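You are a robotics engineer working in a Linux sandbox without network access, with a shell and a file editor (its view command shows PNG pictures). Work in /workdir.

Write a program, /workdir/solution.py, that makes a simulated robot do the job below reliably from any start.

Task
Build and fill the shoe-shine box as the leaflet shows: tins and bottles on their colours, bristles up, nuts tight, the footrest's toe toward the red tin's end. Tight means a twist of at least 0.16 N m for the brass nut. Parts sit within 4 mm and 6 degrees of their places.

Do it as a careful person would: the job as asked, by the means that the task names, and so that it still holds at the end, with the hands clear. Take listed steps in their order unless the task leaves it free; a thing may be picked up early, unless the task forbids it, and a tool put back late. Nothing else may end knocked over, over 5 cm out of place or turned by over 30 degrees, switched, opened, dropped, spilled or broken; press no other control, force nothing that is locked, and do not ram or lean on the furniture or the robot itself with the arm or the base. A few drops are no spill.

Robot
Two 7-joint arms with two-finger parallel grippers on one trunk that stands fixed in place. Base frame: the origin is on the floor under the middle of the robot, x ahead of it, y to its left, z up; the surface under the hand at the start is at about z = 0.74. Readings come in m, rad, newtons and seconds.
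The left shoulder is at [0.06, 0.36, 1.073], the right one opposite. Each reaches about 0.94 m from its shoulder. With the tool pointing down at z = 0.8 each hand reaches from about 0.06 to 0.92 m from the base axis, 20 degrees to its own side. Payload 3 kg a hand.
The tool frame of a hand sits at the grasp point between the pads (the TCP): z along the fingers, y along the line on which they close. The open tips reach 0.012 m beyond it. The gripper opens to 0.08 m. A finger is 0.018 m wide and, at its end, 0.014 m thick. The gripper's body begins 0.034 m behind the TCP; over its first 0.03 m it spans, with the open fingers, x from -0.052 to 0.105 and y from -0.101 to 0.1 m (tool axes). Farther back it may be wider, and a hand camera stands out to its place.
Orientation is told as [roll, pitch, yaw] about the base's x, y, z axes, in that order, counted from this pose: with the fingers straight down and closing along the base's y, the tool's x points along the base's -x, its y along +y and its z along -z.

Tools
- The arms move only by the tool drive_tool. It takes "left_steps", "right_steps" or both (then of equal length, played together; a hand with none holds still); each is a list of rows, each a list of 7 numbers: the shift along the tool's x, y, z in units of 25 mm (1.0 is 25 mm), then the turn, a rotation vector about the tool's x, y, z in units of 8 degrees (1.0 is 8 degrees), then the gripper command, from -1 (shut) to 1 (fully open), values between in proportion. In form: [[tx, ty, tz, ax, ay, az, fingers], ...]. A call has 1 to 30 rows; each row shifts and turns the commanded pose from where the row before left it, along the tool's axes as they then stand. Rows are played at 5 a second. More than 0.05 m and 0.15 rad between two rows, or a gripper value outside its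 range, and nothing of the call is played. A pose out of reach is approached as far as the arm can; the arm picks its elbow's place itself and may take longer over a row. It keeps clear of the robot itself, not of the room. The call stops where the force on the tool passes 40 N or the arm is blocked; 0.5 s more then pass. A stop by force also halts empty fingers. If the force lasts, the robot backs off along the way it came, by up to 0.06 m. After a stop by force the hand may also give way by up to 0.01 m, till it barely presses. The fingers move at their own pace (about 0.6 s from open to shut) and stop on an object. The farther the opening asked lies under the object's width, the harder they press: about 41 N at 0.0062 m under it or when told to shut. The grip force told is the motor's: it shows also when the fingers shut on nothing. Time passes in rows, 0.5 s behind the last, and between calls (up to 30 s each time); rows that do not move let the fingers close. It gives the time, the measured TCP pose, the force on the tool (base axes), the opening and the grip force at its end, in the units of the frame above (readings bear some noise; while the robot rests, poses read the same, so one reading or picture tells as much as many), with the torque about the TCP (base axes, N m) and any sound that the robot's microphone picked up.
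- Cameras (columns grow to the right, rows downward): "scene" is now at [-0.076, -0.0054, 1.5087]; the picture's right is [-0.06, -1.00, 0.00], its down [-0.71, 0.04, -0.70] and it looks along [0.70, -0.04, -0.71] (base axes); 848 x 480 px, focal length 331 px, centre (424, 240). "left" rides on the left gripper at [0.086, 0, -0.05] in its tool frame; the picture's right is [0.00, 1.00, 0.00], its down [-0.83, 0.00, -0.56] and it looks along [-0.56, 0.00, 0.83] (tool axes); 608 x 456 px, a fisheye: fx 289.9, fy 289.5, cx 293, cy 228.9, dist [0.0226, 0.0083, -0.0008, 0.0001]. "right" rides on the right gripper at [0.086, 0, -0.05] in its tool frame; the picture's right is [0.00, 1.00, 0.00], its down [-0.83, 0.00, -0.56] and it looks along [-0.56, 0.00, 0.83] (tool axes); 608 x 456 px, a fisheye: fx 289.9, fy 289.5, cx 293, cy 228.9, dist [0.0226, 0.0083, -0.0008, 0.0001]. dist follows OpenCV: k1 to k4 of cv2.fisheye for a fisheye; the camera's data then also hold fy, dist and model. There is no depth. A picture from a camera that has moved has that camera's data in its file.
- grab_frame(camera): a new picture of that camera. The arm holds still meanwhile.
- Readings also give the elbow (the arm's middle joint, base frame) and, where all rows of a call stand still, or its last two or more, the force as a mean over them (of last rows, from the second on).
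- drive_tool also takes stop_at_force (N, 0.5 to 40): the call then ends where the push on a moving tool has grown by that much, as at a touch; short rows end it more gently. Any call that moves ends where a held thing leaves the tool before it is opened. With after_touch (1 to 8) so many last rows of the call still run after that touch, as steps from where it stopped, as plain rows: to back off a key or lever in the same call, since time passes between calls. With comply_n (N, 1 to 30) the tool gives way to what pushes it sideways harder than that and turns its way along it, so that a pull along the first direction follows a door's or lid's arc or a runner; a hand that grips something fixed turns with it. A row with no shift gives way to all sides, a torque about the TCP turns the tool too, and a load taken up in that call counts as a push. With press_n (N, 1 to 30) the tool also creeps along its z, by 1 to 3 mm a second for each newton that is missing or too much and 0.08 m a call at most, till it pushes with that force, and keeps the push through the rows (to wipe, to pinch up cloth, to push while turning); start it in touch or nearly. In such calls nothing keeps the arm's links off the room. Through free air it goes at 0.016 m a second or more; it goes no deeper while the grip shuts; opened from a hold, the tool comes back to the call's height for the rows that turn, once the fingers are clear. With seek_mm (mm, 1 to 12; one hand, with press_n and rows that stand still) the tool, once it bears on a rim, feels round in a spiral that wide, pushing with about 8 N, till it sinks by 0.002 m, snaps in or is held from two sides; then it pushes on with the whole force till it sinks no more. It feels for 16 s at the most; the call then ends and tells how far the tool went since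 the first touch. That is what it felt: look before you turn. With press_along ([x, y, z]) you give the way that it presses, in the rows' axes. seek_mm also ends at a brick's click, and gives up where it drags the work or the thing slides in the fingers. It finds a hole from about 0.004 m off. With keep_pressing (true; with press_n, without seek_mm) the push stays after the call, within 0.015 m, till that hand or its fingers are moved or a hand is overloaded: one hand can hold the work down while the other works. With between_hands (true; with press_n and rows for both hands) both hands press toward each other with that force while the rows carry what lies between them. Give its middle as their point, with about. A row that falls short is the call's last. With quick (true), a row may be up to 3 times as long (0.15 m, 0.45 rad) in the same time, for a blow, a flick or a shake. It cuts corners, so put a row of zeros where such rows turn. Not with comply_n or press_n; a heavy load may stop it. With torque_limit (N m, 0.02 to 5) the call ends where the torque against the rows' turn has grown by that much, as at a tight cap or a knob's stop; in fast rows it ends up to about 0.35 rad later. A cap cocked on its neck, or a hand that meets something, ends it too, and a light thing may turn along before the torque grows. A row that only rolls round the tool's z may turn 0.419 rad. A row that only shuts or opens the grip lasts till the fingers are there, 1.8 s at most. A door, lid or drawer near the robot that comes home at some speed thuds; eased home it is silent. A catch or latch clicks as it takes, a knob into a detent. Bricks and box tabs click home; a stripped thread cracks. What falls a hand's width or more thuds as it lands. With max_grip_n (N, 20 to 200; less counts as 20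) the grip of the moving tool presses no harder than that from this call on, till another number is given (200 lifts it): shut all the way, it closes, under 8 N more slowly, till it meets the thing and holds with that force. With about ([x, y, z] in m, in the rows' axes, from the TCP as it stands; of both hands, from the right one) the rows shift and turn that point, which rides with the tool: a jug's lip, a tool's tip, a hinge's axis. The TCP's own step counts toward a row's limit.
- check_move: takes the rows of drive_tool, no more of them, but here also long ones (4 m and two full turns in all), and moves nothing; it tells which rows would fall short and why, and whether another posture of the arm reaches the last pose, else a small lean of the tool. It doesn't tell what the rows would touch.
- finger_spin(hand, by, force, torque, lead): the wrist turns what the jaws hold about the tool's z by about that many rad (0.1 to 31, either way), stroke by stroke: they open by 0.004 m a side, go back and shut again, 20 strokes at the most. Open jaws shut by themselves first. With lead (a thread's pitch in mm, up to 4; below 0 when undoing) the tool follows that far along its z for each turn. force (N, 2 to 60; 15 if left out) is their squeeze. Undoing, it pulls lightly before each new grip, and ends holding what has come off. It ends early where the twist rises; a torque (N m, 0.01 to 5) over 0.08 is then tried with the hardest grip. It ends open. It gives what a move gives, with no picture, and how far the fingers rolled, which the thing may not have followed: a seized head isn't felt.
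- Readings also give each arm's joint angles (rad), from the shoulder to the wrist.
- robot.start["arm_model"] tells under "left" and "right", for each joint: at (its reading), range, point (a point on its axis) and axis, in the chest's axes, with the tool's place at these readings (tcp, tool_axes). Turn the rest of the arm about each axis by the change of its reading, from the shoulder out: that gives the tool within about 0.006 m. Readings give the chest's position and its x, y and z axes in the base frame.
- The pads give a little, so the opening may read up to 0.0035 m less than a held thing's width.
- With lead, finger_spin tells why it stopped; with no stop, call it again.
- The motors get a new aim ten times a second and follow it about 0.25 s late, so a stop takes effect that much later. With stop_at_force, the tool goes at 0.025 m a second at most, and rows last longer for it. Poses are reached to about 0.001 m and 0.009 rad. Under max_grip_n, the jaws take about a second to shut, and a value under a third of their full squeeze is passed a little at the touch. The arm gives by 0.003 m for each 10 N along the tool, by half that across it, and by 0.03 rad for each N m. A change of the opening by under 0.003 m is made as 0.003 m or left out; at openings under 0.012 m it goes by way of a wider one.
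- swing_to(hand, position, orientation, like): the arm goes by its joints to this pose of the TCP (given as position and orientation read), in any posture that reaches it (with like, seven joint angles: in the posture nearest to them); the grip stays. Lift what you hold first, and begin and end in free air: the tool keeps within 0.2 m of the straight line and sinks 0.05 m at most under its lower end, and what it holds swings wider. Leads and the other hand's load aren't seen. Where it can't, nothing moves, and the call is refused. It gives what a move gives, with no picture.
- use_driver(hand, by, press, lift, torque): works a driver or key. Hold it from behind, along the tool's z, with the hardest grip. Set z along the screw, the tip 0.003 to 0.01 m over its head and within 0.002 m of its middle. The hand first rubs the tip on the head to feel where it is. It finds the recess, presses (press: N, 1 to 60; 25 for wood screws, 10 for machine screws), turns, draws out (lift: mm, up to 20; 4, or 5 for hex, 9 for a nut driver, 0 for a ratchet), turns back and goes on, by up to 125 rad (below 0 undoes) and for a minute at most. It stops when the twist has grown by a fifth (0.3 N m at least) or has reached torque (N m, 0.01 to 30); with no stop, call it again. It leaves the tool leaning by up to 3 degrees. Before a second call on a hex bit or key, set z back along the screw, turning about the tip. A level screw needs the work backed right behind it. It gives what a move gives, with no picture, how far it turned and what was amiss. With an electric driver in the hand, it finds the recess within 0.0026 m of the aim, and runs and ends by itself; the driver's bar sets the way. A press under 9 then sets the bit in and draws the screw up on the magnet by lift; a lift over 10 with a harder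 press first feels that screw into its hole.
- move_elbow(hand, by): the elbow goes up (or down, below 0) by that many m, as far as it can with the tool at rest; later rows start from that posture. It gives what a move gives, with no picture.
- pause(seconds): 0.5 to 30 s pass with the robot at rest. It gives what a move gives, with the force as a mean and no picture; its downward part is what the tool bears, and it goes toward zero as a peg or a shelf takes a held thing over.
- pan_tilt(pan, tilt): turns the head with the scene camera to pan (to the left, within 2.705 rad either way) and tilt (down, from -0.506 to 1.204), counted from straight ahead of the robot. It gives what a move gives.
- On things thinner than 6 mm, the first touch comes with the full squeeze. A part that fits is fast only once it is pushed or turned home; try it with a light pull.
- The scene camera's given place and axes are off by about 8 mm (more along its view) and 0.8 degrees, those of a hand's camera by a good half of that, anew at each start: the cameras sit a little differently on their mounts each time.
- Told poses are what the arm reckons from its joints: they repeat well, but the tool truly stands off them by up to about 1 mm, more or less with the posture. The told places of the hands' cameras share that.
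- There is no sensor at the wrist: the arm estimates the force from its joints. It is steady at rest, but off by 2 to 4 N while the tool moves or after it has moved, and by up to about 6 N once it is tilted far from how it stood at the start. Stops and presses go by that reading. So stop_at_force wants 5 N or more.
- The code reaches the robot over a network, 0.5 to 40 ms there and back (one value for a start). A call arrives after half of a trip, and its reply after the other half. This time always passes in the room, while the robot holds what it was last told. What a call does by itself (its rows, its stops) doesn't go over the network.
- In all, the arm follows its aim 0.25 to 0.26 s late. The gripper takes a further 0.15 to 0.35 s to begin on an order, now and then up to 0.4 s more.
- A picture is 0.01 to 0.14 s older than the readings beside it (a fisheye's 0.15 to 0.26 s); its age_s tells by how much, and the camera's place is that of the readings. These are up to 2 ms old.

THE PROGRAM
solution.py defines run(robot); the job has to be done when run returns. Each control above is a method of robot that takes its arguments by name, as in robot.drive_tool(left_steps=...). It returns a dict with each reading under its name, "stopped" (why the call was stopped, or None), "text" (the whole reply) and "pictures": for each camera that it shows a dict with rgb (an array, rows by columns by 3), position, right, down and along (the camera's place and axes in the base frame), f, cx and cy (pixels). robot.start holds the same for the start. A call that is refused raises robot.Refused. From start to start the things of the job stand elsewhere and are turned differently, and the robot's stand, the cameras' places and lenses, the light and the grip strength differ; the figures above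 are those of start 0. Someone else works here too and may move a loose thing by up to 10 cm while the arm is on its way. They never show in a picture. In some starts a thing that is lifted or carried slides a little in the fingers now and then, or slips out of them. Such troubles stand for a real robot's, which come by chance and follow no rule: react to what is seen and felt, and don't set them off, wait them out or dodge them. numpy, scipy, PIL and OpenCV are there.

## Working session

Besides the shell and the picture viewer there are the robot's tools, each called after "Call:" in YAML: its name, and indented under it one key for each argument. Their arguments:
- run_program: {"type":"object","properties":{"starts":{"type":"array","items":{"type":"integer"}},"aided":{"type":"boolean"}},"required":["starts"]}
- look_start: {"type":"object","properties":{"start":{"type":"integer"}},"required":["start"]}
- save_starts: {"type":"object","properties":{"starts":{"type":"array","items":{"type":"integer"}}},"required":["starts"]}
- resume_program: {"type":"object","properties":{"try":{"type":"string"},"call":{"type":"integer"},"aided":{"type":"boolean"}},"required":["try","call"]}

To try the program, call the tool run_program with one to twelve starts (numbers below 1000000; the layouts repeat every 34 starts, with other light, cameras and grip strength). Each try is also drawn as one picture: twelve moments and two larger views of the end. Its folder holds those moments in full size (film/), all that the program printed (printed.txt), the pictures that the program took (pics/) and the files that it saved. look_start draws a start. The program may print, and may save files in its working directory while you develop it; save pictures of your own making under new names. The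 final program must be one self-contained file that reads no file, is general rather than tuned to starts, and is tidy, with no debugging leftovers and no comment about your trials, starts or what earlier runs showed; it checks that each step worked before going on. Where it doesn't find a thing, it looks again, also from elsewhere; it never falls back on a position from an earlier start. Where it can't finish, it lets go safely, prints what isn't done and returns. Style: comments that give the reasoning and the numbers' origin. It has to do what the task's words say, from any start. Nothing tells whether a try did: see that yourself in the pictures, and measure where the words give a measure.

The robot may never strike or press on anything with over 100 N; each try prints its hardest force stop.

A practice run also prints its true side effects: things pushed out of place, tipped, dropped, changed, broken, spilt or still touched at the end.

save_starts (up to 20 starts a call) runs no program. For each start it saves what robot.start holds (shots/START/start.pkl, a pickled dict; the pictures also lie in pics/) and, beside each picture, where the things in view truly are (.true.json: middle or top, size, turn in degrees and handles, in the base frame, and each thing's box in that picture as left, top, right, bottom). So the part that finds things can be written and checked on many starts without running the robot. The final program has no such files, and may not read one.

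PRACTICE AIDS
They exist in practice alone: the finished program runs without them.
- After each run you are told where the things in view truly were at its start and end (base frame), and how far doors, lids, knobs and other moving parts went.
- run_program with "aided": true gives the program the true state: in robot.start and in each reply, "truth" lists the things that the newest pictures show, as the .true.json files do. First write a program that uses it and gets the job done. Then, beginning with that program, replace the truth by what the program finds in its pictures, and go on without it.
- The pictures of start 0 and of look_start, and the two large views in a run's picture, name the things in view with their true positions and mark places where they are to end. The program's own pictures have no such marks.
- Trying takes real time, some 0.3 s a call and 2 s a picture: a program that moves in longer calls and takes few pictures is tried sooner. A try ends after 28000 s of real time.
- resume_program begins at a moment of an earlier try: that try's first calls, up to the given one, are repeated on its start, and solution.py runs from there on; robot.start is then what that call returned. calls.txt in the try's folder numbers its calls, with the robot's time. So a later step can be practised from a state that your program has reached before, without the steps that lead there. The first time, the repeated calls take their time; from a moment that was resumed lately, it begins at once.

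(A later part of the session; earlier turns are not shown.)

```bash
cd /workdir/dev && cat x3.py holds.py t42.py t21.py x6.py ed.py lg.sh; ls; ls /workdir /workdir/runs 2>/dev/null | head -80
```

```text
import pickle,time,traceback
np.set_printoptions(suppress=True,precision=1,linewidth=200)
NAMES={'small black polish tin':'black tin','small brown polish tin':'brown tin','small red polish tin':'red tin','white lotion bottle':'white bottle','blue lotion bottle':'blue bottle','round dauber':'dauber','buffing brush':'brush','bridge board':'bridge','cast footrest':'footrest','brass nut':'nut','pale divider':'divider','side board':'side board','end board':'end board'}
MAXT,MAXTROUBLE=4000,25
class Enough(BaseException): pass
D=dict(trouble=0,depth=0,t=0,n=0,calls=0,truth=None,job=None,tag='')
def log(*a):
    with open('log.txt','a') as f: print('%4d %6.1f'%(D['calls'],D['t']),' '*D['depth'],*a,file=f)
def ps(T): return '-' if T is None else '%s t%.1f y%.1f'%(T[:3,3]*1000,tilt(T)/DEG,heading(T[:2,0])/DEG)
def brief(a):
    if isinstance(a,Thing): return a.kind
    if isinstance(a,Place): return 'P:'+a.kind
    if isinstance(a,Arm): return a.side
    if isinstance(a,Leg): return '%s c%.1f g%s l%.0f %s'%(a.arm.side,a.cost,a.grasp.pose[:3,3]*1000,np.arctan2(-a.grasp.pose[0,2],-a.grasp.pose[2,2])/DEG,'place' if a.place else 'via '+ps(a.goal))
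    if isinstance(a,np.ndarray): return ps(a) if a.shape==(4,4) else str(a*1000)
    if isinstance(a,list): return '[%s]'%','.join(brief(b) for b in a) if a and not isinstance(a[0],View) else ''
    if isinstance(a,float): return '%.4f'%a
    return '' if isinstance(a,Grasp) else str(a)
def wrap(cls,name,ret=False):
    f=getattr(cls,name)
    def g(self,*a,**k):
        log(name,*[brief(b) for b in a]); D['trouble']+=name in('free','hunt'); D['depth']+=1; D['tag']=name
        try: r=f(self,*a,**k)
        except Trouble as e: log('TROUBLE',name,str(e)[:300]); raise
        finally: D['depth']-=1
        if ret: log(' ->',brief(r))
        return r
    setattr(cls,name,g)
for n in 'review hunt carry set_down spin tighten free hand_over put_back'.split(): wrap(Job,n)
for n in 'lower'.split(): wrap(Job,n,True)
def terr(th):
    j=D['job']
    if not D['truth'] or th.pose is None or 'B' not in D: return ''
    c=[(carry(inverse(D['B']),t['centre']),t) for t in D['truth'] if NAMES.get(t['name'])==th.kind]
    if not c: return 'unseen'
    q,t=min(c,key=lambda e:np.linalg.norm(e[0]-th.centre)); return 'err%s T%s Y%s'%((th.centre-q)*1000,t.get('tilt'),t.get('yaw'))
class Spy:
    def __init__(s,r): s.r=r; s.start=r.start; s.Refused=r.Refused
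    def __getattr__(s,name):
        def g(**k):
            r=getattr(s.r,name)(**k); D['calls']+=1; D['t']=r.get('time',D['t'])
            if D['t']>MAXT or D['trouble']>MAXTROUBLE: raise Enough()
            if name=='grab_frame' and r.get('truth'):
                D['truth']=r['truth']; c=[t for t in r['truth'] if t['name']=='bridge board']
                if c and 'B' not in D: D['B']=shift(c[0]['centre'][0]+.16,c[0]['centre'][1],.766)
            if name=='move_elbow': log('elbow',k['hand'])
            elif r.get('stopped') or r.get('heard') or name=='finger_spin' or 'seek_mm' in k or any('out of reach' in a for a in r):
                h='left' if 'left_steps' in k or k.get('hand')=='left' else 'right'
                log('  *',name,{a:b for a,b in k.items() if not a.endswith('steps')},{a:b for a,b in r.items() if not a.startswith(('left_','right_','chest','truth','pictures','text','head','time'))},r.get(h+'_wrist_force'),r.get(h+'_finger_gap'))
            return r
        return g
_look=Arm.look
def look(a,*near):
    v=_look(a,*near); D['n']+=1; sc=D['job'].scene
    ok,jpg=cv2.imencode('.png',v.rgb.astype(np.uint8))
    pickle.dump(dict(view={k:w for k,w in v.__dict__.items() if k not in('smooth','slopes','in_front','rgb')}|dict(mount=v.mount.copy()),png=jpg,tool=a.pose,gap=a.gap,things=[(t.kind,t.pose,bool(t.place)) for t in sc.things],base=sc.base.pose,leaflet=sc.leaflet.pose,hold=a.hold if a.load else None,load=a.load and sc.things.index(a.load),truth=D['truth'],B=D.get('B'),box=a.box),open('v_%03d.pkl'%D['n'],'wb'))
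    log('look',D['n'],a.side,'gap %.1f'%(a.gap*1000),'q7 %.0f'%(a.read('joint angles')[6]/DEG),'model %.0f bend %.0f'%(a.sign*a.posture(a.pose)[1]/DEG,a.posture(a.pose)[2]/DEG),'q56',np.round(np.array(a.read('joint angles'))[4:6]/DEG),'elb',(a.elbow-a.balls(a.pose)[-1])*1000//1,'miss %.1f %.1f'%(apart(a.pose,a.aim)[0]*1000,apart(a.pose,a.aim)[1]/DEG)); return v
Arm.look=look
_refit=Scene.refit
def refit(s,th,views,wide=False):
    old=th.pose; r=_refit(s,th,views,wide)
    log('refit',th.kind,'P' if th.place else '','None' if r is None else '%.2f d%s a%.1f'%(r,(th.centre-carry(old,th.shape.centre))*1000,apart(old,th.pose)[1]/DEG),terr(th) if r else ''); return r
Scene.refit=refit
_track=Scene.base_in
def track(s,views):
    r=_track(s,views); log('base',*(['-'] if r is None else [r[:3,3]*1000,rotation_vector(r)/DEG*10])); return r
Scene.base_in=track
_search=Scene.search
def search(s,things,views,region):
    t0=time.time(); _search(s,things,views,region)
    for t in things: log('found',t.kind,ps(t.pose),'' if t.pose is None else '%.2f'%likeness(views,t.shape,t.pose,s.others(t))[0],terr(t))
    if things: log('search took %.0f'%(time.time()-t0),'leaflet',ps(s.leaflet.pose))
Scene.search=search
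_hold=Scene.fit_held
def hold(s,th,tool,views):
    P=th.pose; e=terr(th); r=_hold(s,th,tool,views); d=inverse(tool)@th.pose@inverse(P)@tool
    log('hold',th.kind,'%d %.2f'%(len(views),r),d[:3,3]*1000,rotation_vector(d)/DEG,'before',e.split('T')[0],'after',terr(th)); return r
Scene.fit_held=hold
_side=side_view
def side_view(a,sc,m):
    t0=time.time(); w=_side(a,sc,m); log('side','%.1fs'%(time.time()-t0),ps(w)); return w
wrap(Arm,'unwind')
_travel=Job.travel
def travel(j,a,g):
    r=_travel(j,a,g)
    if not r: log('NOTRAVEL',a.side,ps(g),ps(a.pose),np.round(np.array(a.read('joint angles'))/DEG))
    return r
Job.travel=travel
_cal=Job.calibrate_arm
def cal(j,a,g):
    r=_cal(j,a,g); log('calibrated',a.side,a.box[:3,3]*1000,a.mount[:3,3]*1000,a.gain*100); return r
Job.calibrate_arm=cal
_init=Job.__init__
def init(j,robot):
    D['job']=j; _init(j,Spy(robot))
Job.__init__=init
_run=run
def run(robot):
    try: _run(robot)
    except Enough: log('ENOUGH'); print('cut short')
    except Exception: log(traceback.format_exc()); raise
    sc=D['job'].scene; log('END',[(p.kind,p.tries) for p in sc.places if p.tries>1],[p.kind for p in sc.places if not p.is_done(sc)])
from lib import *
import re
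def hold_cases(runs):
    out=[]
    for run in runs:
        L=open('/workdir/runs/%s/log.txt'%run).read().split('\n'); looks=[]; first=True
        for l in L:
            w=l.split()
            if len(w)>3 and w[2]=='look': looks.append(int(w[3]))
            if ' set_down ' in l: first=True
            m=re.search(r' hold (.*?) (\d) ([\d.]+) \[(.*?)\] \[(.*?)\] before err\[(.*?)\]\s+after err\[(.*?)\]',l)
            if m: out.append(dict(run=run,call=int(w[0]),kind=m[1],ns=looks[-int(m[2]):],support=float(m[3]),first=first,before=np.array(m[6].split(),float),after=np.array(m[7].split(),float))); first=False
    return out
def load_case(c):
    vs=[logged(vf(c['run'],n)) for n in c['ns']]; d=vs[0][1]; sc=scene_of(vs[-1][1]); th=sc.things[d['load']]
    th.place=None; tool=d['tool']; th.pose=tool@d['hold']; views=[v for v,_ in vs]
    if len(views)>1:
        v=views[1]; v.in_front.append((hand_shape(round(d['gap']/MM),True),tool))
        b=sc.base_in([v])
        if b is not None: v.rebase(b@inverse(sc.base.pose))
    q,t=true_of(vs[-1][1],th.kind,th.centre)
    return sc,th,tool,views,q,t
R18=[r for r in sorted(os.listdir('/workdir/runs')) if r.startswith(('014','018'))]
if __name__=='__main__':
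    C=hold_cases(R18); print(len(C),sum(c['first'] for c in C))
    ims=[]
    for run,call in (('018_start64',91),('018_start64',522),('018_start41',531),('018_start62',129),('018_start36',135),('014_start40',168)):
        c=[c for c in C if c['run']==run and c['call']==call][0]; sc,th,tool,views,q,t=load_case(c)
        ims.append(np.hstack([overlay(v,[(th.shape,th.pose)],others=sc.others(th),size=(330,300)) for v in views]))
    cv2.imwrite('/workdir/pics/a.png',np.vstack([np.hstack(ims[i:i+2]) for i in (0,2,4)])[...,::-1])
from t21 import *
STANCES={'nut':[(90,0),(90,0),(90,0),(90,0),(90,0)]}
def desc(L,th):
    g=L.grasp.pose
    return f"{L.arm.side[0]} c{L.cost:.1f} g{(g[:3,3]*1000).round().astype(int).tolist()} z{g[:3,2].round(1).tolist()} "+('place' if L.place else f'via{(L.goal[:3,3]*1000).round()} t{tilt(L.goal)/DEG:.0f}')
def simulate(A,sc,place,out):
    for n in range(4):
        t1=time.time(); pl,th,L=choose_leg(A,sc,[place])
        if not L: out.append('NONE!!! %.0fs'%(time.time()-t1)); return False
        out.append('%.0fs '%(time.time()-t1)+desc(L,th))
        for l in (L,L.then):
            if l is None: break
            a,g=l.arm,l.grasp.pose; a.told_aim=a.box@shift(z=.03)@l.start@g; a.load,a.hold,a.opening=th,inverse(g),0
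            a.reading={**a.reading,a.side+'_joint angles':[0]*6+[a.sign*a.posture(a.aim)[1]]}
            try: route(a,sc.obstacles(th),shift(z=0 if l.then else (place.mouth if l.place else RACK_MOUTH)+HOVER)@l.goal@g)
            except Trouble: out.append('NOROUTE')
            a.load=None
            th.pose,th.place=l.goal,l.place
            if l is L.then: out.append('THEN '+desc(l,th))
        if place.filler(sc): return True
if __name__=='__main__':
  for i in map(int,sys.argv[1:]):
    A,sc,B=world(i); rng=np.random.default_rng(i)
    for place in sc.places:
        th=[w for w in sc.things if w.kind==place.kind and not w.place][0]
        twin=[w for w in sc.things if w.kind==place.kind and not w.place and w is not th]
        key='tin' if 'tin' in place.kind else place.kind
        if key in STANCES and place.kind not in('brown tin','black tin') and not twin:
            c=th.centre
            for lean,_ in STANCES[key]:
                for k in range(200):
                    p=c*(1,1,0)+np.r_[rng.normal(size=2)*(.03+k*.0005),0]; p[2]=ground(p)
                    T=frame(p)@stances_of(th.shape,turn(x=lean*DEG),[rng.uniform(0,6.3)])[0]
                    if sc.misfit(th.shape,T,th)<1*MM and sc.obstacles(th).clearance(T,bounding_block(th.shape),standing=True)>2*MM: break
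                th.pose,th.place=T,None; out=[]; simulate(A,sc,place,out)
                print(i,place.kind,lean,(p*1000).round(),' | '.join(out),flush=True)
        th.pose,th.place=place.goal(sc),place
from lib import *
from lay import things
class FR: start={'left_position':[0,0,0],'left_orientation':[0,0,0],'right_position':[0,0,0],'right_orientation':[0,0,0],'left_finger_gap':.03,'right_finger_gap':.03}
Arm.elbow=property(lambda a:a.balls(a.pose)[-1])
def world(i):
    tr=things(i); c=[t for t in tr if t['name']=='bridge board'][0]['centre']; B=shift(c[0]+.16,c[1],.767)
    A=[Arm(FR,s) for s in ('right','left')]
    for a in A: a.box=B
    A[0].other,A[1].other=A[::-1]
    sc=Scene(); sc.leaflet.pose=shift(.165,0.03,-.026)
    f=glob.glob(f'/workdir/dev/s_*start{i}.pkl')
    if f:
        P,sc.leaflet.pose=pickle.load(open(f[0],'rb'))
        for t,(k,T) in zip(sc.things,P): t.pose=rested(t.shape,T)
        return A,sc,B
    for t in tr:
        k=NAMES[t['name']]; c=carry(inverse(B),t['centre'])+(0,0,.001)
        if any(w.kind==k and w.pose is not None and np.linalg.norm(w.centre-c)<.006 for w in sc.things): continue
        w=[w for w in sc.things if w.kind==k and w.pose is None][0]
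        R=turn(z=t['yaw']*DEG)
        if t['tilt']>80: R=turn(y=t['tilt']*DEG) if c[0]>.1 else turn(x=t['tilt']*DEG)
        w.pose=frame(c)@R@frame(-w.shape.centre)
        if t['tilt']>80: sc.leaflet.pose=shift(.18,0.08,-.026)
    return A,sc,B
if __name__=='__main__':
  for i in map(int,sys.argv[1:]):
    A,sc,B=world(i); t=time.time(); out=[]; worst=0
    for step in leaflet_steps():
        while P:=[p for p in step if not p.filler(sc)]:
            t1=time.time(); place,th,L=choose_leg(A,sc,P); worst=max(worst,time.time()-t1)
            if not L or len(out)>12: out.append(f'{place.kind}: NONE!!!'); th=[w for w in sc.things if w.kind==place.kind and not w.place][0]; th.pose=place.goal(sc); th.place=place; continue
            g=L.grasp.pose
            if L.cost>3.5 or not L.place or tilt(th.pose)>.2: out.append(f"{th.kind}:{L.arm.side[0]} {L.cost:.1f} t{tilt(th.pose)/DEG:.0f} g{(g[:3,3]*1000).round().astype(int).tolist()} l{np.arccos(-g[2,2])/DEG:.0f} b{L.arm.posture(L.start@g)[2]/DEG:.0f},{L.arm.posture(L.goal@g)[2]/DEG:.0f}"+('' if L.place else f' via{(L.goal[:2,3]*1000).round()} t{tilt(L.goal)/DEG:.0f}'))
            a=L.arm; a.told_aim=a.box@shift(z=.03)@L.start@g; a.load,a.hold,a.opening=th,inverse(g),0
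            a.reading={**a.reading,a.side+'_joint angles':[0]*6+[a.sign*a.posture(a.aim)[1]]}
            route(a,sc.obstacles(th),shift(z=(place.mouth if L.place else RACK_MOUTH)+HOVER)@L.goal@g)
            th.pose=L.goal; th.place=L.place
    print(i,B[:2,3],'%.0fs max %.0f'%(time.time()-t,worst),' | '.join(out),flush=True)
# practice only: lets each chosen part fall once, early in its carry
MAXT,MAXTROUBLE=6000,60
DROP={'red tin','brown tin','brush','blue bottle','divider','side board','end board','bridge','nut','footrest'}
_pick=Job.pick_up
def pick(j,th,leg,tool):
    _pick(j,th,leg,tool)
    if th.kind in DROP and leg.place:
        DROP.discard(th.kind); a=leg.arm
        rng=np.random.default_rng(int(abs(tool[0,3])*1e6))
        way=route(a,j.scene.obstacles(th),shift(z=leg.place.mouth+HOVER)@leg.goal@leg.grasp.pose)
        path=[a.aim]
        for g in way:
            d,an=apart(path[-1],g); n=max(1,int(np.ceil(max(d/.025,an/(7.5*DEG))))); path+=[between(path[-1],g,(k+1)/n) for k in range(n)]
        k=int(rng.integers(0,5)); path=[a.box@p for p in path[:k+7]]; rows=[]
        for i,(p,q) in enumerate(zip(path,path[1:])):
            a.opening=0 if i<k else leg.grasp.width+.012; rows.append(a.row(p,q))
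        log('DROP',th.kind,k,len(rows))
        a.call('drive_tool',**{a.side+'_steps':rows}); a.told_aim=a.told
        a.drive([shift(z=.05)@a.aim]); a.grip(0)
        th.pose=inverse(a.box)@path[min(k+2,len(path)-1)]@a.hold; th.lose(dropped=True); a.load=None
        raise Trouble('dropped for practice')
Job.pick_up=pick
_undone=Job.undone
def undone(j):
    for step in j.scene.steps:
        for p in step:
            if p.tries>5 and not p.is_done(j.scene) and p.kind not in('end board','bridge'):
                log('SKIP',p.kind); step.remove(p)
                for t in j.scene.lost: j.scene.things.remove(t)
    return _undone(j)
Job.undone=undone
def sub(f,a,b,n=1):
    f='/workdir/dev/src/'+f; s=open(f).read(); assert s.count(a)>=1,(f,a); open(f,'w').write(s.replace(a,b,n))
def span(f,a,b,new):
    f='/workdir/dev/src/'+f; s=open(f).read(); i=s.index(a); j=s.index(b,i) if b else len(s); open(f,'w').write(s[:i]+new+s[j:])
#!/bin/bash
# lg.sh run from to
awk -v a=${2:-0} -v b=${3:-99999} '$2>=a && $2<=b' /workdir/runs/$1/log.txt | sed -e "s/(\(right\|left\) hand): the force on the tool changed.*got\"//; s/, \"\(left\|right\) joints allow[^]]*\]//; s/{'stop_at_force': \([0-9]*\)} {'stopped': \"stopped in/F\1/; s/{'hand.*'force': 20}//; s/{'press_n[^}]*}/SEEK/; s/the twist at the wrist rose to the torque asked for/TWIST/; s/; the commanded pose is now the measured one//g; s/, 'stopped in row[^}]*}/}/; s/  */ /g; s/\[ /[/g" | cut -c1-${W:-170}
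b0.pkl
b1.pkl
build.sh
cal.pkl
cal0.py
cal_old.pkl
cols.pkl
d0.npy
e1.py
e2.py
e3.py
e4.py
e5.py
e6.py
ed.py
explib.py
h0.pkl
h1.pkl
holds.py
lay.py
lg.sh
lib.py
m1.py
m2.py
o0.txt
o1.txt
p0.pkl
p1.pkl
q7.pkl
s_007_start12.pkl
s_007_start6.pkl
s_009_start0.pkl
s_009_start10.pkl
s_009_start17.pkl
s_009_start18.pkl
s_009_start23.pkl
s_009_start24.pkl
s_009_start25.pkl
s_009_start7.pkl
s_010_start16.pkl
s_010_start2.pkl
s_010_start22.pkl
s_010_start30.pkl
s_010_start33.pkl
s_010_start9.pkl
src
src_013
src_014
src_018
t1.py
t10.py
t11.py
t12.py
t13.py
t14.py
t15.py
t16.py
t17.py
t18.py
t19.py
t2.py
t20.py
t21.py
t22.py
t23.py
t24.py
t25.py
t26.py
t27.py
t28.py
t29.py
t3.py
t30.py
t31.py
t32.py
t33.py
t34.py
t35.py
t36.py
t37.py
t38.py
t39.py
t4.py
t40.py
t41.py
t42.py
t43.py
t44.py
t5.py
t6.py
t7.py
t8.py
t9.py
up.py
ups.py
vis0.py
x1.py
x2.py
x3.py
x4.py
x5.py
x6.py
/workdir:
__pycache__
dev
pics
runs
shots
solution.py
start0

/workdir/runs:
003_start0
004_start0
005_start0
006_start0
007_start12
007_start6
008_start6
009_start0
009_start10
009_start16
009_start17
009_start18
009_start2
009_start22
009_start23
009_start24
009_start25
009_start7
009_start9
010_start16
010_start2
010_start22
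010_start30
010_start33
010_start9
011_start0
012_start1
012_start11
013_start0
013_start1
013_start22
013_start6
014_start40
014_start46
014_start49
014_start61
015_start61
016_start49
017_start49
018_start36
018_start41
018_start44
018_start50
018_start54
018_start62
018_start64
018_start95
019_start1
019_start44
020_start1
020_start44
021_start41
021_start64
021_start95
```

```bash
cd /workdir/dev && cat src/10_geom.py src/30_vision.py; cat lib.py
```

```text
# ---------------------------------------------------------------------------
# Poses are 4 x 4 matrices, lengths are metres unless they say mm.
# ---------------------------------------------------------------------------

MM = 0.001
DEG = np.pi / 180
UP = np.array([0.0, 0.0, 1.0])


def frame(position=(0, 0, 0), turn=(0, 0, 0)):
    """A pose from a position and a rotation vector."""
    T = np.eye(4)
    T[:3, :3] = cv2.Rodrigues(np.array(turn, float))[0]
    T[:3, 3] = position
    return T


def shift(x=0.0, y=0.0, z=0.0):
    return frame((x, y, z))


def turn(x=0.0, y=0.0, z=0.0):
    return frame(turn=(x, y, z))


def inverse(T):
    out = np.eye(4)
    out[:3, :3] = T[:3, :3].T
    out[:3, 3] = -T[:3, 3] @ T[:3, :3]
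    return out


def carry(T, points):
    return np.asarray(points) @ T[:3, :3].T + T[:3, 3]


def rotation_vector(T):
    return Rotation.from_matrix(T[:3, :3]).as_rotvec()


def nudged(T, move=(0, 0, 0), spin=(0, 0, 0), about=None):
    """T turned about a point (its own origin if none) and moved, both in the outer axes."""
    about = T[:3, 3] if about is None else np.asarray(about)
    return frame(about + move, spin) @ frame(-about) @ T


def between(A, B, share):
    """The pose that lies this share of the way from A to B."""
    return nudged(A, share * (B[:3, 3] - A[:3, 3]), share * rotation_vector(B @ inverse(A)))


def apart(A, B):
    """Distance and angle between two poses."""
    return np.linalg.norm(A[:3, 3] - B[:3, 3]), np.linalg.norm(rotation_vector(A @ inverse(B)))


def unit(v):
    return v / (np.linalg.norm(v, axis=-1, keepdims=True) + 1e-12)


def heading(v):
    return np.arctan2(v[1], v[0])


def tilt(T):
    """Angle between a thing's z axis and the vertical."""
    return np.arccos(np.clip(T[2, 2], -1, 1))


def wrapped(angle):
    return (angle + np.pi) % (2 * np.pi) - np.pi


# ---------------------------------------------------------------------------
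# Shapes: every thing is a few convex solids. The same shape serves to find
# the thing in pictures, to tell what it hides and to keep the hands off it.
# ---------------------------------------------------------------------------

EDGE_STEP = 3 * MM   # spacing of the points on edges, about 6 px in a close picture
SKIN_STEP = 5 * MM   # spacing of the points on faces, well under a finger's thickness


def spread(a, b, step):
    """Evenly spaced points between a and b, without the ends."""
    n = max(1, int(round(np.linalg.norm(b - a) / step)))
    return a + (b - a) * ((np.arange(n) + 0.5) / n)[:, None]


class Solid:
    """A convex body between two level outlines (mm, anticlockwise).

    rims tells whether the lower and the upper outline show as edges; they do not where the solid
    merges into another of the same colour. A solid that is not hiding only adds its edges: a
    painted disc, a hole's mouth or a low ring.
    """

    def __init__(self, low, high, z0, z1, colour=None, rims=(True, True), hiding=True):
        n = len(low)
        low = np.c_[low, np.full(n, z0)] * MM
        high = np.c_[high, np.full(n, z1)] * MM
        after = np.roll(np.arange(n), -1)
        sides = unit(np.cross(low[after] - low, high - low + UP * 1e-9))
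        self.normals = np.vstack([sides, -UP, UP])
        self.offsets = np.r_[np.sum(sides * low, 1), -z0 * MM, z1 * MM]
        self.corners = np.vstack([low, high])
        self.colour, self.hiding = colour, hiding

        lines = [(high[i], high[after[i]], i, n + 1, rims[1]) for i in range(n)]
        if z1 > z0:
            lines += [(low[i], low[after[i]], i, n, rims[0]) for i in range(n)]
            lines += [(low[i], high[i], (i - 1) % n, i, sides[i - 1] @ sides[i] < 0.75) for i in range(n)]
        # One row for each edge point: place, direction, the normals of its two faces, crease or not.
        self.edges = np.array([[*point, *unit(b - a), *self.normals[f if z1 > z0 else g], *self.normals[g], crease]
                               for a, b, f, g, crease in lines for point in spread(a, b, EDGE_STEP)])

        # One row for each skin point: place, normal.
        skin = []
        stride = max(1, int(SKIN_STEP / np.linalg.norm(low[after] - low, axis=1).max()))
        for i in range(0, n, stride):
            m = max(1, int(round(np.linalg.norm(low[after[i]] - low[i]) / SKIN_STEP)))
            for share in (np.arange(m) + 0.5) / m:
                ends = [ring[i] + share * (ring[after[i]] - ring[i]) for ring in (low, high)]
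                skin += [[*point, *sides[i]] for point in spread(*ends, SKIN_STEP)]
        for ring, normal in ((low, -UP), (high, UP)):
            (x0, y0, z), (x1, y1, _) = ring.min(0), ring.max(0)
            grid = np.array([[x, y, z] for x in spread(np.r_[x0], np.r_[x1], SKIN_STEP)[:, 0]
                             for y in spread(np.r_[y0], np.r_[y1], SKIN_STEP)[:, 0]])
            inside = (grid @ sides.T <= self.offsets[:n]).all(1)
            skin += [[*point, *normal] for point in grid[inside]]
        self.skin = np.array(skin)

    def depth(self, points):
        """How far the points lie inside (negative outside), by the nearest face."""
        return (self.offsets - points @ self.normals.T).min(-1)

    def hides(self, points, eye, grow):
        """Which of the points the solid, grown by so much, hides from the eye."""
        near = points @ self.normals.T - self.offsets - grow
        far = self.normals @ eye - self.offsets - grow
        with np.errstate(divide='ignore', invalid='ignore'):
            crossing = near / (near - far)
        enter = np.where(near > 0, np.where(far > 0, np.inf, crossing), 0).max(1)
        leave = np.where((near <= 0) & (far > 0), crossing, 1).min(1)
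        return enter < leave


def circle(radius, x=0.0, y=0.0):
    n = int(np.clip(4 * round(radius / 2), 16, 48))
    angles = np.arange(n) * 2 * np.pi / n
    # The polygon is given the circle's mean radius.
    return np.c_[np.cos(angles), np.sin(angles)] * radius * (1 + (np.pi / n) ** 2 / 3) + (x, y)


def oblong(x0, x1, y0, y1):
    (x0, x1), (y0, y1) = sorted((x0, x1)), sorted((y0, y1))
    return np.array([[x0, y0], [x1, y0], [x1, y1], [x0, y1]], float)


def block(x0, x1, y0, y1, z0, z1, colour=None, **more):
    outline = oblong(x0, x1, y0, y1)
    return Solid(outline, outline, z0, z1, colour, **more)


def rod(radius, z0, z1, colour=None, x=0.0, y=0.0, top=None, **more):
    outline = circle(radius, x, y)
    return Solid(outline, (outline - (x, y)) * (top or radius) / radius + (x, y), z0, z1, colour, **more)


def disc(radius, z, x=0.0, y=0.0, colour=None):
    return rod(radius, z, z, colour, x, y, hiding=False)


class Shape:
    def __init__(self, *solids):
        self.solids = solids
        self.bodies = [s for s in solids if s.hiding]
        self.edges = np.vstack([s.edges for s in solids])
        self.corners = np.vstack([s.corners for s in solids])
        self.low, self.high = self.corners.min(0), self.corners.max(0)
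        self.centre = (self.low + self.high) / 2
        self.radius = np.linalg.norm(self.corners - self.centre, axis=1).max()
        skin = np.vstack([s.skin for s in solids])
        colours = np.concatenate([[s.colour or ''] * len(s.skin) for s in solids])
        outside = self.depth(skin[:, :3] + 0.3 * MM * skin[:, 3:]) < 0
        self.skin, self.colours = skin[outside], colours[outside]
        self.points = np.vstack([self.skin[:, :3], self.corners])

    def depth(self, points):
        return np.max([s.depth(points) for s in self.bodies] + [np.full(points.shape[:-1], -1.0)], 0)

    def hides(self, points, eye, grow):
        hidden = np.zeros(len(points), bool)
        sight = points - eye
        for solid in self.bodies:
            # Only lines of sight that pass the solid's bounding ball need the full test.
            centre = solid.corners.mean(0)
            reach = np.linalg.norm(solid.corners - centre, axis=1).max() + 2 * abs(grow)
            share = np.clip(sight @ (centre - eye) / np.sum(sight * sight, 1), 0, 1)
            close = ~hidden & (np.linalg.norm(eye + share[:, None] * sight - centre, axis=1) < reach)
            if close.any():
                hidden[close] = solid.hides(points[close], eye, grow)
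        return hidden

    def outline(self, eye):
        """The edge points that the eye sees: places, directions, and which lie on a silhouette."""
        e = self.edges
        sight = unit(eye - e[:, :3])
        one, other = np.sum(e[:, 6:9] * sight, 1), np.sum(e[:, 9:12] * sight, 1)
        silhouette = (one > 0) != (other > 0)
        chosen = np.flatnonzero(silhouette | ((e[:, 12] > 0) & (one > 0) & (other > 0)))
        # Where a solid merges into the next, a line of sight just past its rim meets that one: no edge shows.
        aside = unit(np.cross(e[chosen, 3:6], sight[chosen]))
        aside *= np.sign(np.sum(aside * (e[chosen, 6:9] + e[chosen, 9:12]), 1))[:, None]
        chosen = chosen[(e[chosen, 12] > 0) | (self.depth(e[chosen, :3] + 0.3 * MM * aside - 1.5 * MM * sight[chosen]) < 0)]
        chosen = chosen[~self.hides(e[chosen, :3] + 0.6 * MM * sight[chosen], eye, -0.1 * MM)]
        return e[chosen, :3], e[chosen, 3:6], silhouette[chosen]

    def faces(self, eye):
        """The skin points that the eye sees squarely enough, and their colours."""
        sight = unit(eye - self.skin[:, :3])
        chosen = np.flatnonzero((np.sum(self.skin[:, 3:] * sight, 1) > 0.3) & (self.colours != ''))
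        chosen = chosen[~self.hides(self.skin[chosen, :3] + 0.6 * MM * sight[chosen], eye, -0.1 * MM)]
        return self.skin[chosen, :3], self.colours[chosen]
# ---------------------------------------------------------------------------
# Pictures, and fitting shapes to their edges
# ---------------------------------------------------------------------------

EDGES_KEPT = 5


class View:
    """One picture with its camera. mount is the correction of the camera's told place, gain that of its colours."""

    def __init__(self, picture, mount, in_front=(), gain=1.0):
        self.rgb, self.gain = picture['rgb'].astype(np.float32), gain
        self.told = frame(picture['position'])
        axes = np.stack([picture['right'], picture['down'], picture['along']], 1)
        self.told[:3, :3] = Rotation.from_matrix(axes).as_matrix()
        self.mount, self.in_front = mount, list(in_front)
        self.focal = np.array([picture['f'], picture.get('fy', picture['f'])])
        self.middle = np.array([picture['cx'], picture['cy']])
        self.fisheye = picture.get('dist')
        self.smooth = cv2.GaussianBlur(self.rgb, (0, 0), 0.7)
        self.slopes = [cv2.Sobel(self.smooth, cv2.CV_32F, *axis, scale=1 / 8) for axis in ((1, 0), (0, 1))]

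    @property
    def pose(self):
        return self.told @ self.mount

    def evidence(self):
        return evidence_of(self)

    def rebase(self, axes):
        """Expresses the view in new axes, which are given in the old ones."""
        self.told = inverse(axes) @ self.told
        self.in_front = [(shape, inverse(axes) @ pose) for shape, pose in self.in_front]

    def pixels(self, local):
        """Pixels of points given in the camera's axes."""
        if self.fisheye is None:
            return local[..., :2] / np.maximum(local[..., 2:], 1e-6) * self.focal + self.middle
        radius = np.hypot(local[..., 0], local[..., 1]) + 1e-12
        angle = np.arctan2(radius, local[..., 2])
        k, square = self.fisheye, angle * angle
        bent = angle * (1 + square * (k[0] + square * (k[1] + square * (k[2] + square * k[3]))))
        return local[..., :2] * (bent / radius)[..., None] * self.focal + self.middle

    def project(self, points):
        return self.pixels(carry(inverse(self.pose), points))

    def rays(self, pixels):
        """The directions in which these pixels of a fisheye look."""
        angles = np.linspace(0, 1.5, 100)
        bent = self.pixels(np.c_[np.sin(angles), 0 * angles, np.cos(angles)])[:, 0]
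        flat = (pixels - self.middle) / self.focal
        angle = np.interp(np.linalg.norm(flat, axis=-1), (bent - self.middle[0]) / self.focal[0], angles)[..., None]
        return np.concatenate([unit(flat) * np.sin(angle), np.cos(angle)], -1) @ self.pose[:3, :3].T

    def shows(self, pixels):
        """The fisheye's picture is black beyond 1.1 focal lengths from its middle."""
        rows, columns = self.rgb.shape[:2]
        inside = (pixels >= 3).all(-1) & (pixels[..., 0] < columns - 4) & (pixels[..., 1] < rows - 4)
        if self.fisheye is not None:
            inside &= np.linalg.norm((pixels - self.middle) / self.focal, axis=-1) < 1.07
        return inside

    def clear(self, points, others=()):
        """Which points are in the picture and hidden neither by a hand nor by one of the others."""
        clear = self.shows(self.project(points))
        for (shape, pose), grow in [(o, 2.5 * MM) for o in self.in_front] + [(o, 0.0) for o in others]:
            back = inverse(pose)
            eye, local = carry(back, self.pose[:3, 3]), carry(back, points[clear])
            clear[clear] = ~shape.hides(local + 1.5 * MM * unit(eye - local), eye, grow)
        return clear

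    def edges_across(self, pixels, normals, reach):
        """The clearest edges on a line across each pixel: how far off (px), how clear (0 to 1)."""
        steps = np.arange(-reach - 1, reach + 1.01, 0.5)
        line = pixels[:, None] + normals[:, None] * steps[:, None]
        du, dv = (sample(slope, line) for slope in self.slopes)
        nu, nv = normals[:, None, :1], normals[:, None, 1:]
        across = np.linalg.norm(du * nu + dv * nv, axis=2)
        along = np.linalg.norm(dv * nu - du * nv, axis=2)
        before, here, after = across[:, :-2], across[:, 1:-1], across[:, 2:]
        peak = (here > before) & (here >= after)
        offsets = steps[1:-1] + 0.25 * (after - before) / np.where(peak, 2 * here - before - after, 1) * peak
        # An edge counts by its contrast, so that one in the shade counts too. The grain reaches
        # about 2 grey levels per px; an edge that runs at a slant to the outline is another one.
        brightness = np.linalg.norm(sample(self.smooth, line[:, 1:-1]), axis=2)
        contrast = np.maximum(here - 1.5 * along[:, 1:-1] - 1.5, 0) * peak / (brightness + 40)
        best = np.argsort(-contrast, axis=1)[:, :EDGES_KEPT]
        contrast = np.take_along_axis(contrast, best, 1)
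        return np.take_along_axis(offsets, best, 1), contrast / (contrast + 0.04)


def sample(image, pixels):
    """Bilinear samples at a 2-D array of pixels."""
    return cv2.remap(image, pixels.astype(np.float32), None, cv2.INTER_LINEAR, borderMode=cv2.BORDER_REPLICATE)


def tints(rgb):
    """Brightness and two colour differences as logarithms, so that a colour cast only shifts them."""
    r, g, b = np.moveaxis(np.log(rgb + 15.0), -1, 0)
    return np.stack([g, 2 * (r - g), 2 * (g - b)], -1).astype(np.float32)


class Sighting:
    """The outline that a shape at a pose should show in a view, and the edges found near it."""

    def __init__(self, view, shape, pose, others, reach):
        self.view = view
        local = inverse(view.pose) @ pose
        points, directions, silhouette = shape.outline(inverse(local)[:3, 3])
        pixels = view.pixels(carry(local, points))
        ahead = view.pixels(carry(local, points + 0.5 * MM * directions)) - pixels
        # An edge point stands for as much of the outline as it covers in the picture, 4 px at most.
        length = np.linalg.norm(ahead, axis=1) * EDGE_STEP / (0.5 * MM)
        keep = view.clear(carry(pose, points), others) & (length > 0.7)
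        self.points, self.pixels, self.silhouette = points[keep], pixels[keep], silhouette[keep]
        self.normals = unit(ahead[keep])[:, ::-1] * (1, -1)
        self.weights = np.minimum(length[keep] / 4, 1)
        self.offsets, self.clarity = np.zeros((2, 0, EDGES_KEPT))
        if keep.any():
            self.offsets, self.clarity = view.edges_across(self.pixels, self.normals, reach)

    def moved(self, local):
        """How far (px) each point lies across the outline with the shape at this pose before the camera."""
        return np.sum((self.view.pixels(carry(local, self.points)) - self.pixels) * self.normals, 1)


def fit(seen, spreads, others=(), wide=False):
    """Finds the numbers x for which shapes match the edges in their views.

    seen lists (view, shape, place): place(x) is the shape's pose for that view. spreads tells how
    far each number may be from 0. Every outline point is drawn to the edges near it by their
    clarity and nearness; "near" shrinks to 0.7 px, so stray edges drop out. That finds its way from
    about 5 px off; a wide fit starts from the best of many guesses and finds it from 16 px.
    Returns x and the share of the outline that lies on edges.
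    """
    spreads = np.asarray(spreads, float)
    backs = [inverse(view.pose) for view, _, _ in seen]
    x = np.zeros(len(spreads))
    for near, reach in ((1.8, 16), (1.8, 6), (1.1, 4), (0.7, 3)) if wide else ((2.5, 7), (1.3, 4), (0.7, 3)):
        sightings = [Sighting(view, shape, place(x * spreads), others, reach) for view, shape, place in seen]

        def moved(x):
            return np.concatenate([s.moved(back @ place(x * spreads)) for s, back, (_, _, place) in zip(sightings, backs, seen)])

        offsets = np.vstack([s.offsets for s in sightings])
        clarity = np.vstack([s.clarity for s in sightings])
        # Neighbouring points share their errors, so about four of them count as one measurement.
        weights = np.concatenate([s.weights for s in sightings]) / 4
        if weights.sum() < 2:
            return np.zeros(len(x)), 0.0
        slopes = np.stack([moved(x + 0.01 * step) / 0.01 for step in np.eye(len(x))], 1)

        def pulls(change, near):
            return clarity * np.exp(-0.5 * ((offsets - (slopes @ change)[:, None]) / near) ** 2)

        change = np.zeros(len(x))
        if reach > 10:
            guesses = np.random.default_rng(0).normal(size=(2000, len(x))) * np.linspace(0, 1.7, 2000)[:, None] ** 0.5
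            change = max(guesses, key=lambda guess: weights @ np.log(pulls(guess, near).sum(1) + 0.25) - guess @ guess / 2)
        for _ in range(12):
            pull = pulls(change, near)
            pull *= (weights / near ** 2 / (pull.sum(1) + 0.25))[:, None]
            normal = slopes.T @ (slopes * pull.sum(1)[:, None]) + np.eye(len(x))
            change = np.linalg.solve(normal, slopes.T @ (pull * offsets).sum(1) - x)
        x = x + change
    return x * spreads, np.average(pulls(change, 1.0).max(1), weights=weights)


def fitted(views, shape, pose, spreads, others=(), wide=False, pivot=None):
    """A shape's pose as the views show it, and its support.

    spreads are three shifts (mm) and three turns (degrees) in the axes of pivot, or about the shape's centre.
    A seventh lets the first view misjudge the distance by that many mm: from close by, a rounded rim
    makes a part look a few percent smaller than its shape.
    """
    centre = carry(pose, shape.centre)
    pivot = frame(centre) if pivot is None else pivot
    local, sight = inverse(pivot) @ pose, unit(centre - views[0].pose[:3, 3])

    def place(x):
        return pivot @ frame(x[:3], x[3:6]) @ local

    seen = [(view, shape, place) for view in views]
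    if len(spreads) > 6:
        seen[0] = (views[0], shape, lambda x: frame(sight * x[6]) @ place(x))
    x, support = fit(seen, np.multiply(spreads, ([MM] * 3 + [DEG] * 3 + [MM])[:len(spreads)]), others, wide)
    return place(x), support


def tracked(views, shape, guesses, usual, rare, others, pivot=None):
    """Like fitted, for a shape that as a rule stays within usual of the first guess, but now and then strays farther.

    A far pose has to put five more measurements on edges than the near one; chance gives up to three.
    """
    near = fitted(views, shape, guesses[0], usual, others, False, pivot)

    def gain(found):
        measurements = sum(Sighting(view, shape, found[0], others, 3).weights.sum() for view in views) / 4
        return 5 if found is near else (found[1] - near[1]) * measurements

    return max([near] + [fitted(views, shape, guess, rare, others, True, pivot) for guess in guesses], key=gain)
import glob, os, pickle, sys, time
for _f in sorted(glob.glob('/workdir/dev/src/[0-8]*.py')):
    exec(compile(open(_f).read(), _f, 'exec'))
from vis0 import load, sheet
from explib import rot_of
np.set_printoptions(suppress=True, linewidth=200, precision=3)
def overlay(view, items, zoom=3, crop=None, others=(), gamma=0.7, size=None):
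    pts=[Sighting(view,s,T,others,3) for s,T in items]
    allp=np.vstack([p.pixels for p in pts])
    if crop is None:
        if len(allp)==0: return np.zeros((10,10,3),np.uint8)
        lo=allp.min(0)-12; hi=allp.max(0)+12
    else: lo,hi=np.array(crop[:2],float),np.array(crop[2:],float)
    if size:
        c=(lo+hi)/2; zoom=min(size[0]/(hi-lo)[0],size[1]/(hi-lo)[1]); lo=c-np.array(size)/zoom/2; hi=c+np.array(size)/zoom/2
    w,h=np.round((hi-lo)*zoom).astype(int)
    A=np.array([[zoom,0,-lo[0]*zoom],[0,zoom,-lo[1]*zoom]])
    im=cv2.warpAffine(view.rgb,A,(int(w),int(h)),flags=cv2.INTER_CUBIC)
    im=(255*(np.clip(im,0,255)/255)**gamma).astype(np.uint8)
    for p in pts:
        for q,s in zip(p.pixels,p.silhouette):
            cv2.circle(im,tuple(np.round((q-lo)*zoom*16).astype(int).tolist()),20,(0,255,0) if s else (0,255,255),-1,cv2.LINE_AA,4)
    return im
def d6(d): return frame(d[:3],d[3:6])

def shapefit(build, par, free, obs, blur=(2,1.5,1.1,0.8,0.7,0.7), psd=2.0, verbose=True, maxpts=None):
    """obs: list of dict(view, key, T, others); blocks: obs with the same key share a pose nudge (sd given), same mkey share a mount nudge"""
    global spread, SKIN_STEP, circle
    sp0, ss0, ci0 = spread, SKIN_STEP, circle
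    SKIN_STEP=1.0
    rec=[]
    def sp_rec(a,b,step):
        o=sp0(a,b,step); rec.append(len(o)); return o
    def ci_rec(r,x=0.,y=0.):
        o=ci0(r,x,y); rec.append(len(o)); return o
    def sp_play(a,b,step):
        n=next(it); return a+(b-a)*((np.arange(n)+.5)/n)[:,None]
    def ci_play(r,x=0.,y=0.):
        n=next(it); an=np.arange(n)*2*np.pi/n; return np.c_[np.cos(an),np.sin(an)]*r*(1+(np.pi/n)**2/3)+(x,y)
    par=dict(par); p0=dict(par)
    keys={}
    for o in obs:
        for k in ('key','mkey'):
            if o.get(k) is not None: keys.setdefault(o[k],len(keys))
    nf=len(free); N=nf+6*len(keys); acc=np.zeros(N); sd=np.full(N,float(psd))
    for o in obs:
        if o.get('key') is not None: i=nf+6*keys[o['key']]; sd[i:i+6]=o['sd']
        if o.get('mkey') is not None: i=nf+6*keys[o['mkey']]; sd[i:i+6]=o['msd']
    for near in blur:
        rec.clear(); spread,circle=sp_rec,ci_rec; S=build(**par); D=[]
        for k in free:
            it=iter(rec); spread,circle=sp_play,ci_play
            D.append((build(**{**par,k:par[k]+0.01}).edges[:,:3]-S.edges[:,:3])/0.01)
        spread,circle=sp0,ci0
        look={}
        for i,e in enumerate(S.edges): look[e[:3].tobytes()]=i
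        Js=[];O=[];C=[];W=[]
        for o in obs:
            v=o['view']; s=Sighting(v,S,o['T'],o.get('others',()),round(2.5*near+1))
            if len(s.points)==0: continue
            idx=np.array([look[p.tobytes()] for p in s.points]); L=inverse(v.pose)@o['T']
            J=np.zeros((len(idx),N),np.float32)
            for j in range(nf): J[:,j]=np.sum((v.pixels(carry(L,s.points+D[j][idx]*0.01))-s.pixels)*s.normals,1)/0.01
            for j,e in enumerate(np.eye(6)*1e-5):
                if o.get('key') is not None: J[:,nf+6*keys[o['key']]+j]=s.moved(inverse(v.pose)@nudged(o['T'],e[:3],e[3:]))/1e-5
                if o.get('mkey') is not None: J[:,nf+6*keys[o['mkey']]+j]=s.moved(inverse(d6(e))@L)/1e-5
            Js.append(J*sd.astype(np.float32));O.append(s.offsets);C.append(s.clarity);W.append(s.weights)
        import scipy.sparse as sps
        J=sps.vstack([sps.csr_matrix(j) for j in Js]).astype(float).tocsr();O=np.vstack(O);C=np.vstack(C);W=np.concatenate(W); ch=np.zeros(N)
        for _ in range(15):
            m=O-(J@ch)[:,None]; pull=C*np.exp(-.5*(m/near)**2); pull*=(W/(pull.sum(1)+.25))[:,None]
            A=(J.T@J.multiply((pull.sum(1)/(4*near**2))[:,None])).toarray()+np.eye(N)
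            ch=np.linalg.solve(A,J.T@(pull*O).sum(1)/(4*near**2)-acc)
        acc+=ch; d=ch*sd
        for j,k in enumerate(free): par[k]+=d[j]
        done=set()
        for o in obs:
            if o.get('key') is not None and id(o['T']) not in done:
                done.add(id(o['T'])); e=d[nf+6*keys[o['key']]:][:6]; o['T'][:]=nudged(o['T'],e[:3],e[3:])
            if o.get('mkey') is not None and id(o['view'].mount) not in done:
                done.add(id(o['view'].mount)); o['view'].mount[:]=o['view'].mount@d6(d[nf+6*keys[o['mkey']]:][:6])
    err=np.sqrt(np.diag(np.linalg.inv(A)))*sd
    SKIN_STEP=ss0
    if verbose:
        print('support',np.average((C*np.exp(-.5*m**2)).max(1),weights=W).round(3),' '.join(f'{k}={par[k]:.2f}({err[j]:.2f})' for j,k in enumerate(free)))
    return par
def toolpose(d,h): 
    T=np.eye(4); T[:3,:3]=rot_of(d['reading'][h+'_orientation']); T[:3,3]=d['reading'][h+'_position']; return T
def crude_hand(d,h):
    g=d['reading'][h+'_finger_gap']*500
    return [(Shape(block(-11,11,g-1,g+18,-12,13),block(-11,11,g+3,g+27,-36,-10),block(-11,11,-g+1,-g-18,-12,13),block(-11,11,-g-3,-g-27,-36,-10),block(-24,24,-103,103,-105,-32)),toolpose(d,h))]
RUNS=['007_start6','007_start12']+['009_start%d'%i for i in (0,7,10,17,18,23,24,25)]+['010_start%d'%i for i in (2,9,16,22,30,33)]
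def truth(run):
    from lay import things
    return things(int(run.split('start')[1])%34)
def truebase(run):
    c=[t for t in truth(run) if t['name']=='bridge board'][0]['centre']; return shift(c[0]+.16,c[1],.766)
def getview(run,name,M):
    d=load(run,name); h='left' if name[0] in 'lr' and not name.startswith('right') else 'right'
    v=View(d['pic'],M,crude_hand(d,h)); v.tool=toolpose(d,h); v.gap=d['reading'][h+'_finger_gap']; return v
NAMES={'small black polish tin':'black tin','small brown polish tin':'brown tin','small red polish tin':'red tin','white lotion bottle':'white bottle','blue lotion bottle':'blue bottle','round dauber':'dauber','buffing brush':'brush','bridge board':'bridge','cast footrest':'footrest','brass nut':'nut','pale divider':'divider','side board':'side board','end board':'end board'}
def calib(run,h='right'): return pickle.load(open('/workdir/dev/cal.pkl','rb'))[run,h]
def tpose(t,run,h='right'):
    B,_=calib(run,h); S=SHAPES[NAMES[t['name']]]
    return B@inverse(truebase(run))@frame(t['centre'],(0,0,t['yaw']*DEG))@frame(-S.centre)
def logged(f):
    d=pickle.load(open(f,'rb')); v=View.__new__(View); v.__dict__.update(d['view'])
    v.rgb=cv2.imdecode(d['png'],1).astype(np.float32); v.__dict__.pop('evidence',None)
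    v.smooth=cv2.GaussianBlur(v.rgb,(0,0),.7); v.slopes=[cv2.Sobel(v.smooth,cv2.CV_32F,*a,scale=1/8) for a in ((1,0),(0,1))]
    v.in_front=[(hand_shape(round(d["gap"]*1000)),d['tool'])]; return v,d
def scene_of(d):
    sc=Scene(); sc.base.pose=d['base']; sc.leaflet.pose=d['leaflet']
    for t,(k,T,p) in zip(sc.things,d['things']): t.pose=T
    sc.take_stock(); return sc
def true_of(d,kind,near):
    c=[(carry(inverse(d['B']),t['centre']),t) for t in d['truth'] or [] if NAMES.get(t['name'])==kind]
    return min(c,key=lambda e:np.linalg.norm(e[0]-near)) if c else (None,None)
def vf(run,n): return '/workdir/runs/%s/v_%03d.pkl'%(run,n)
```

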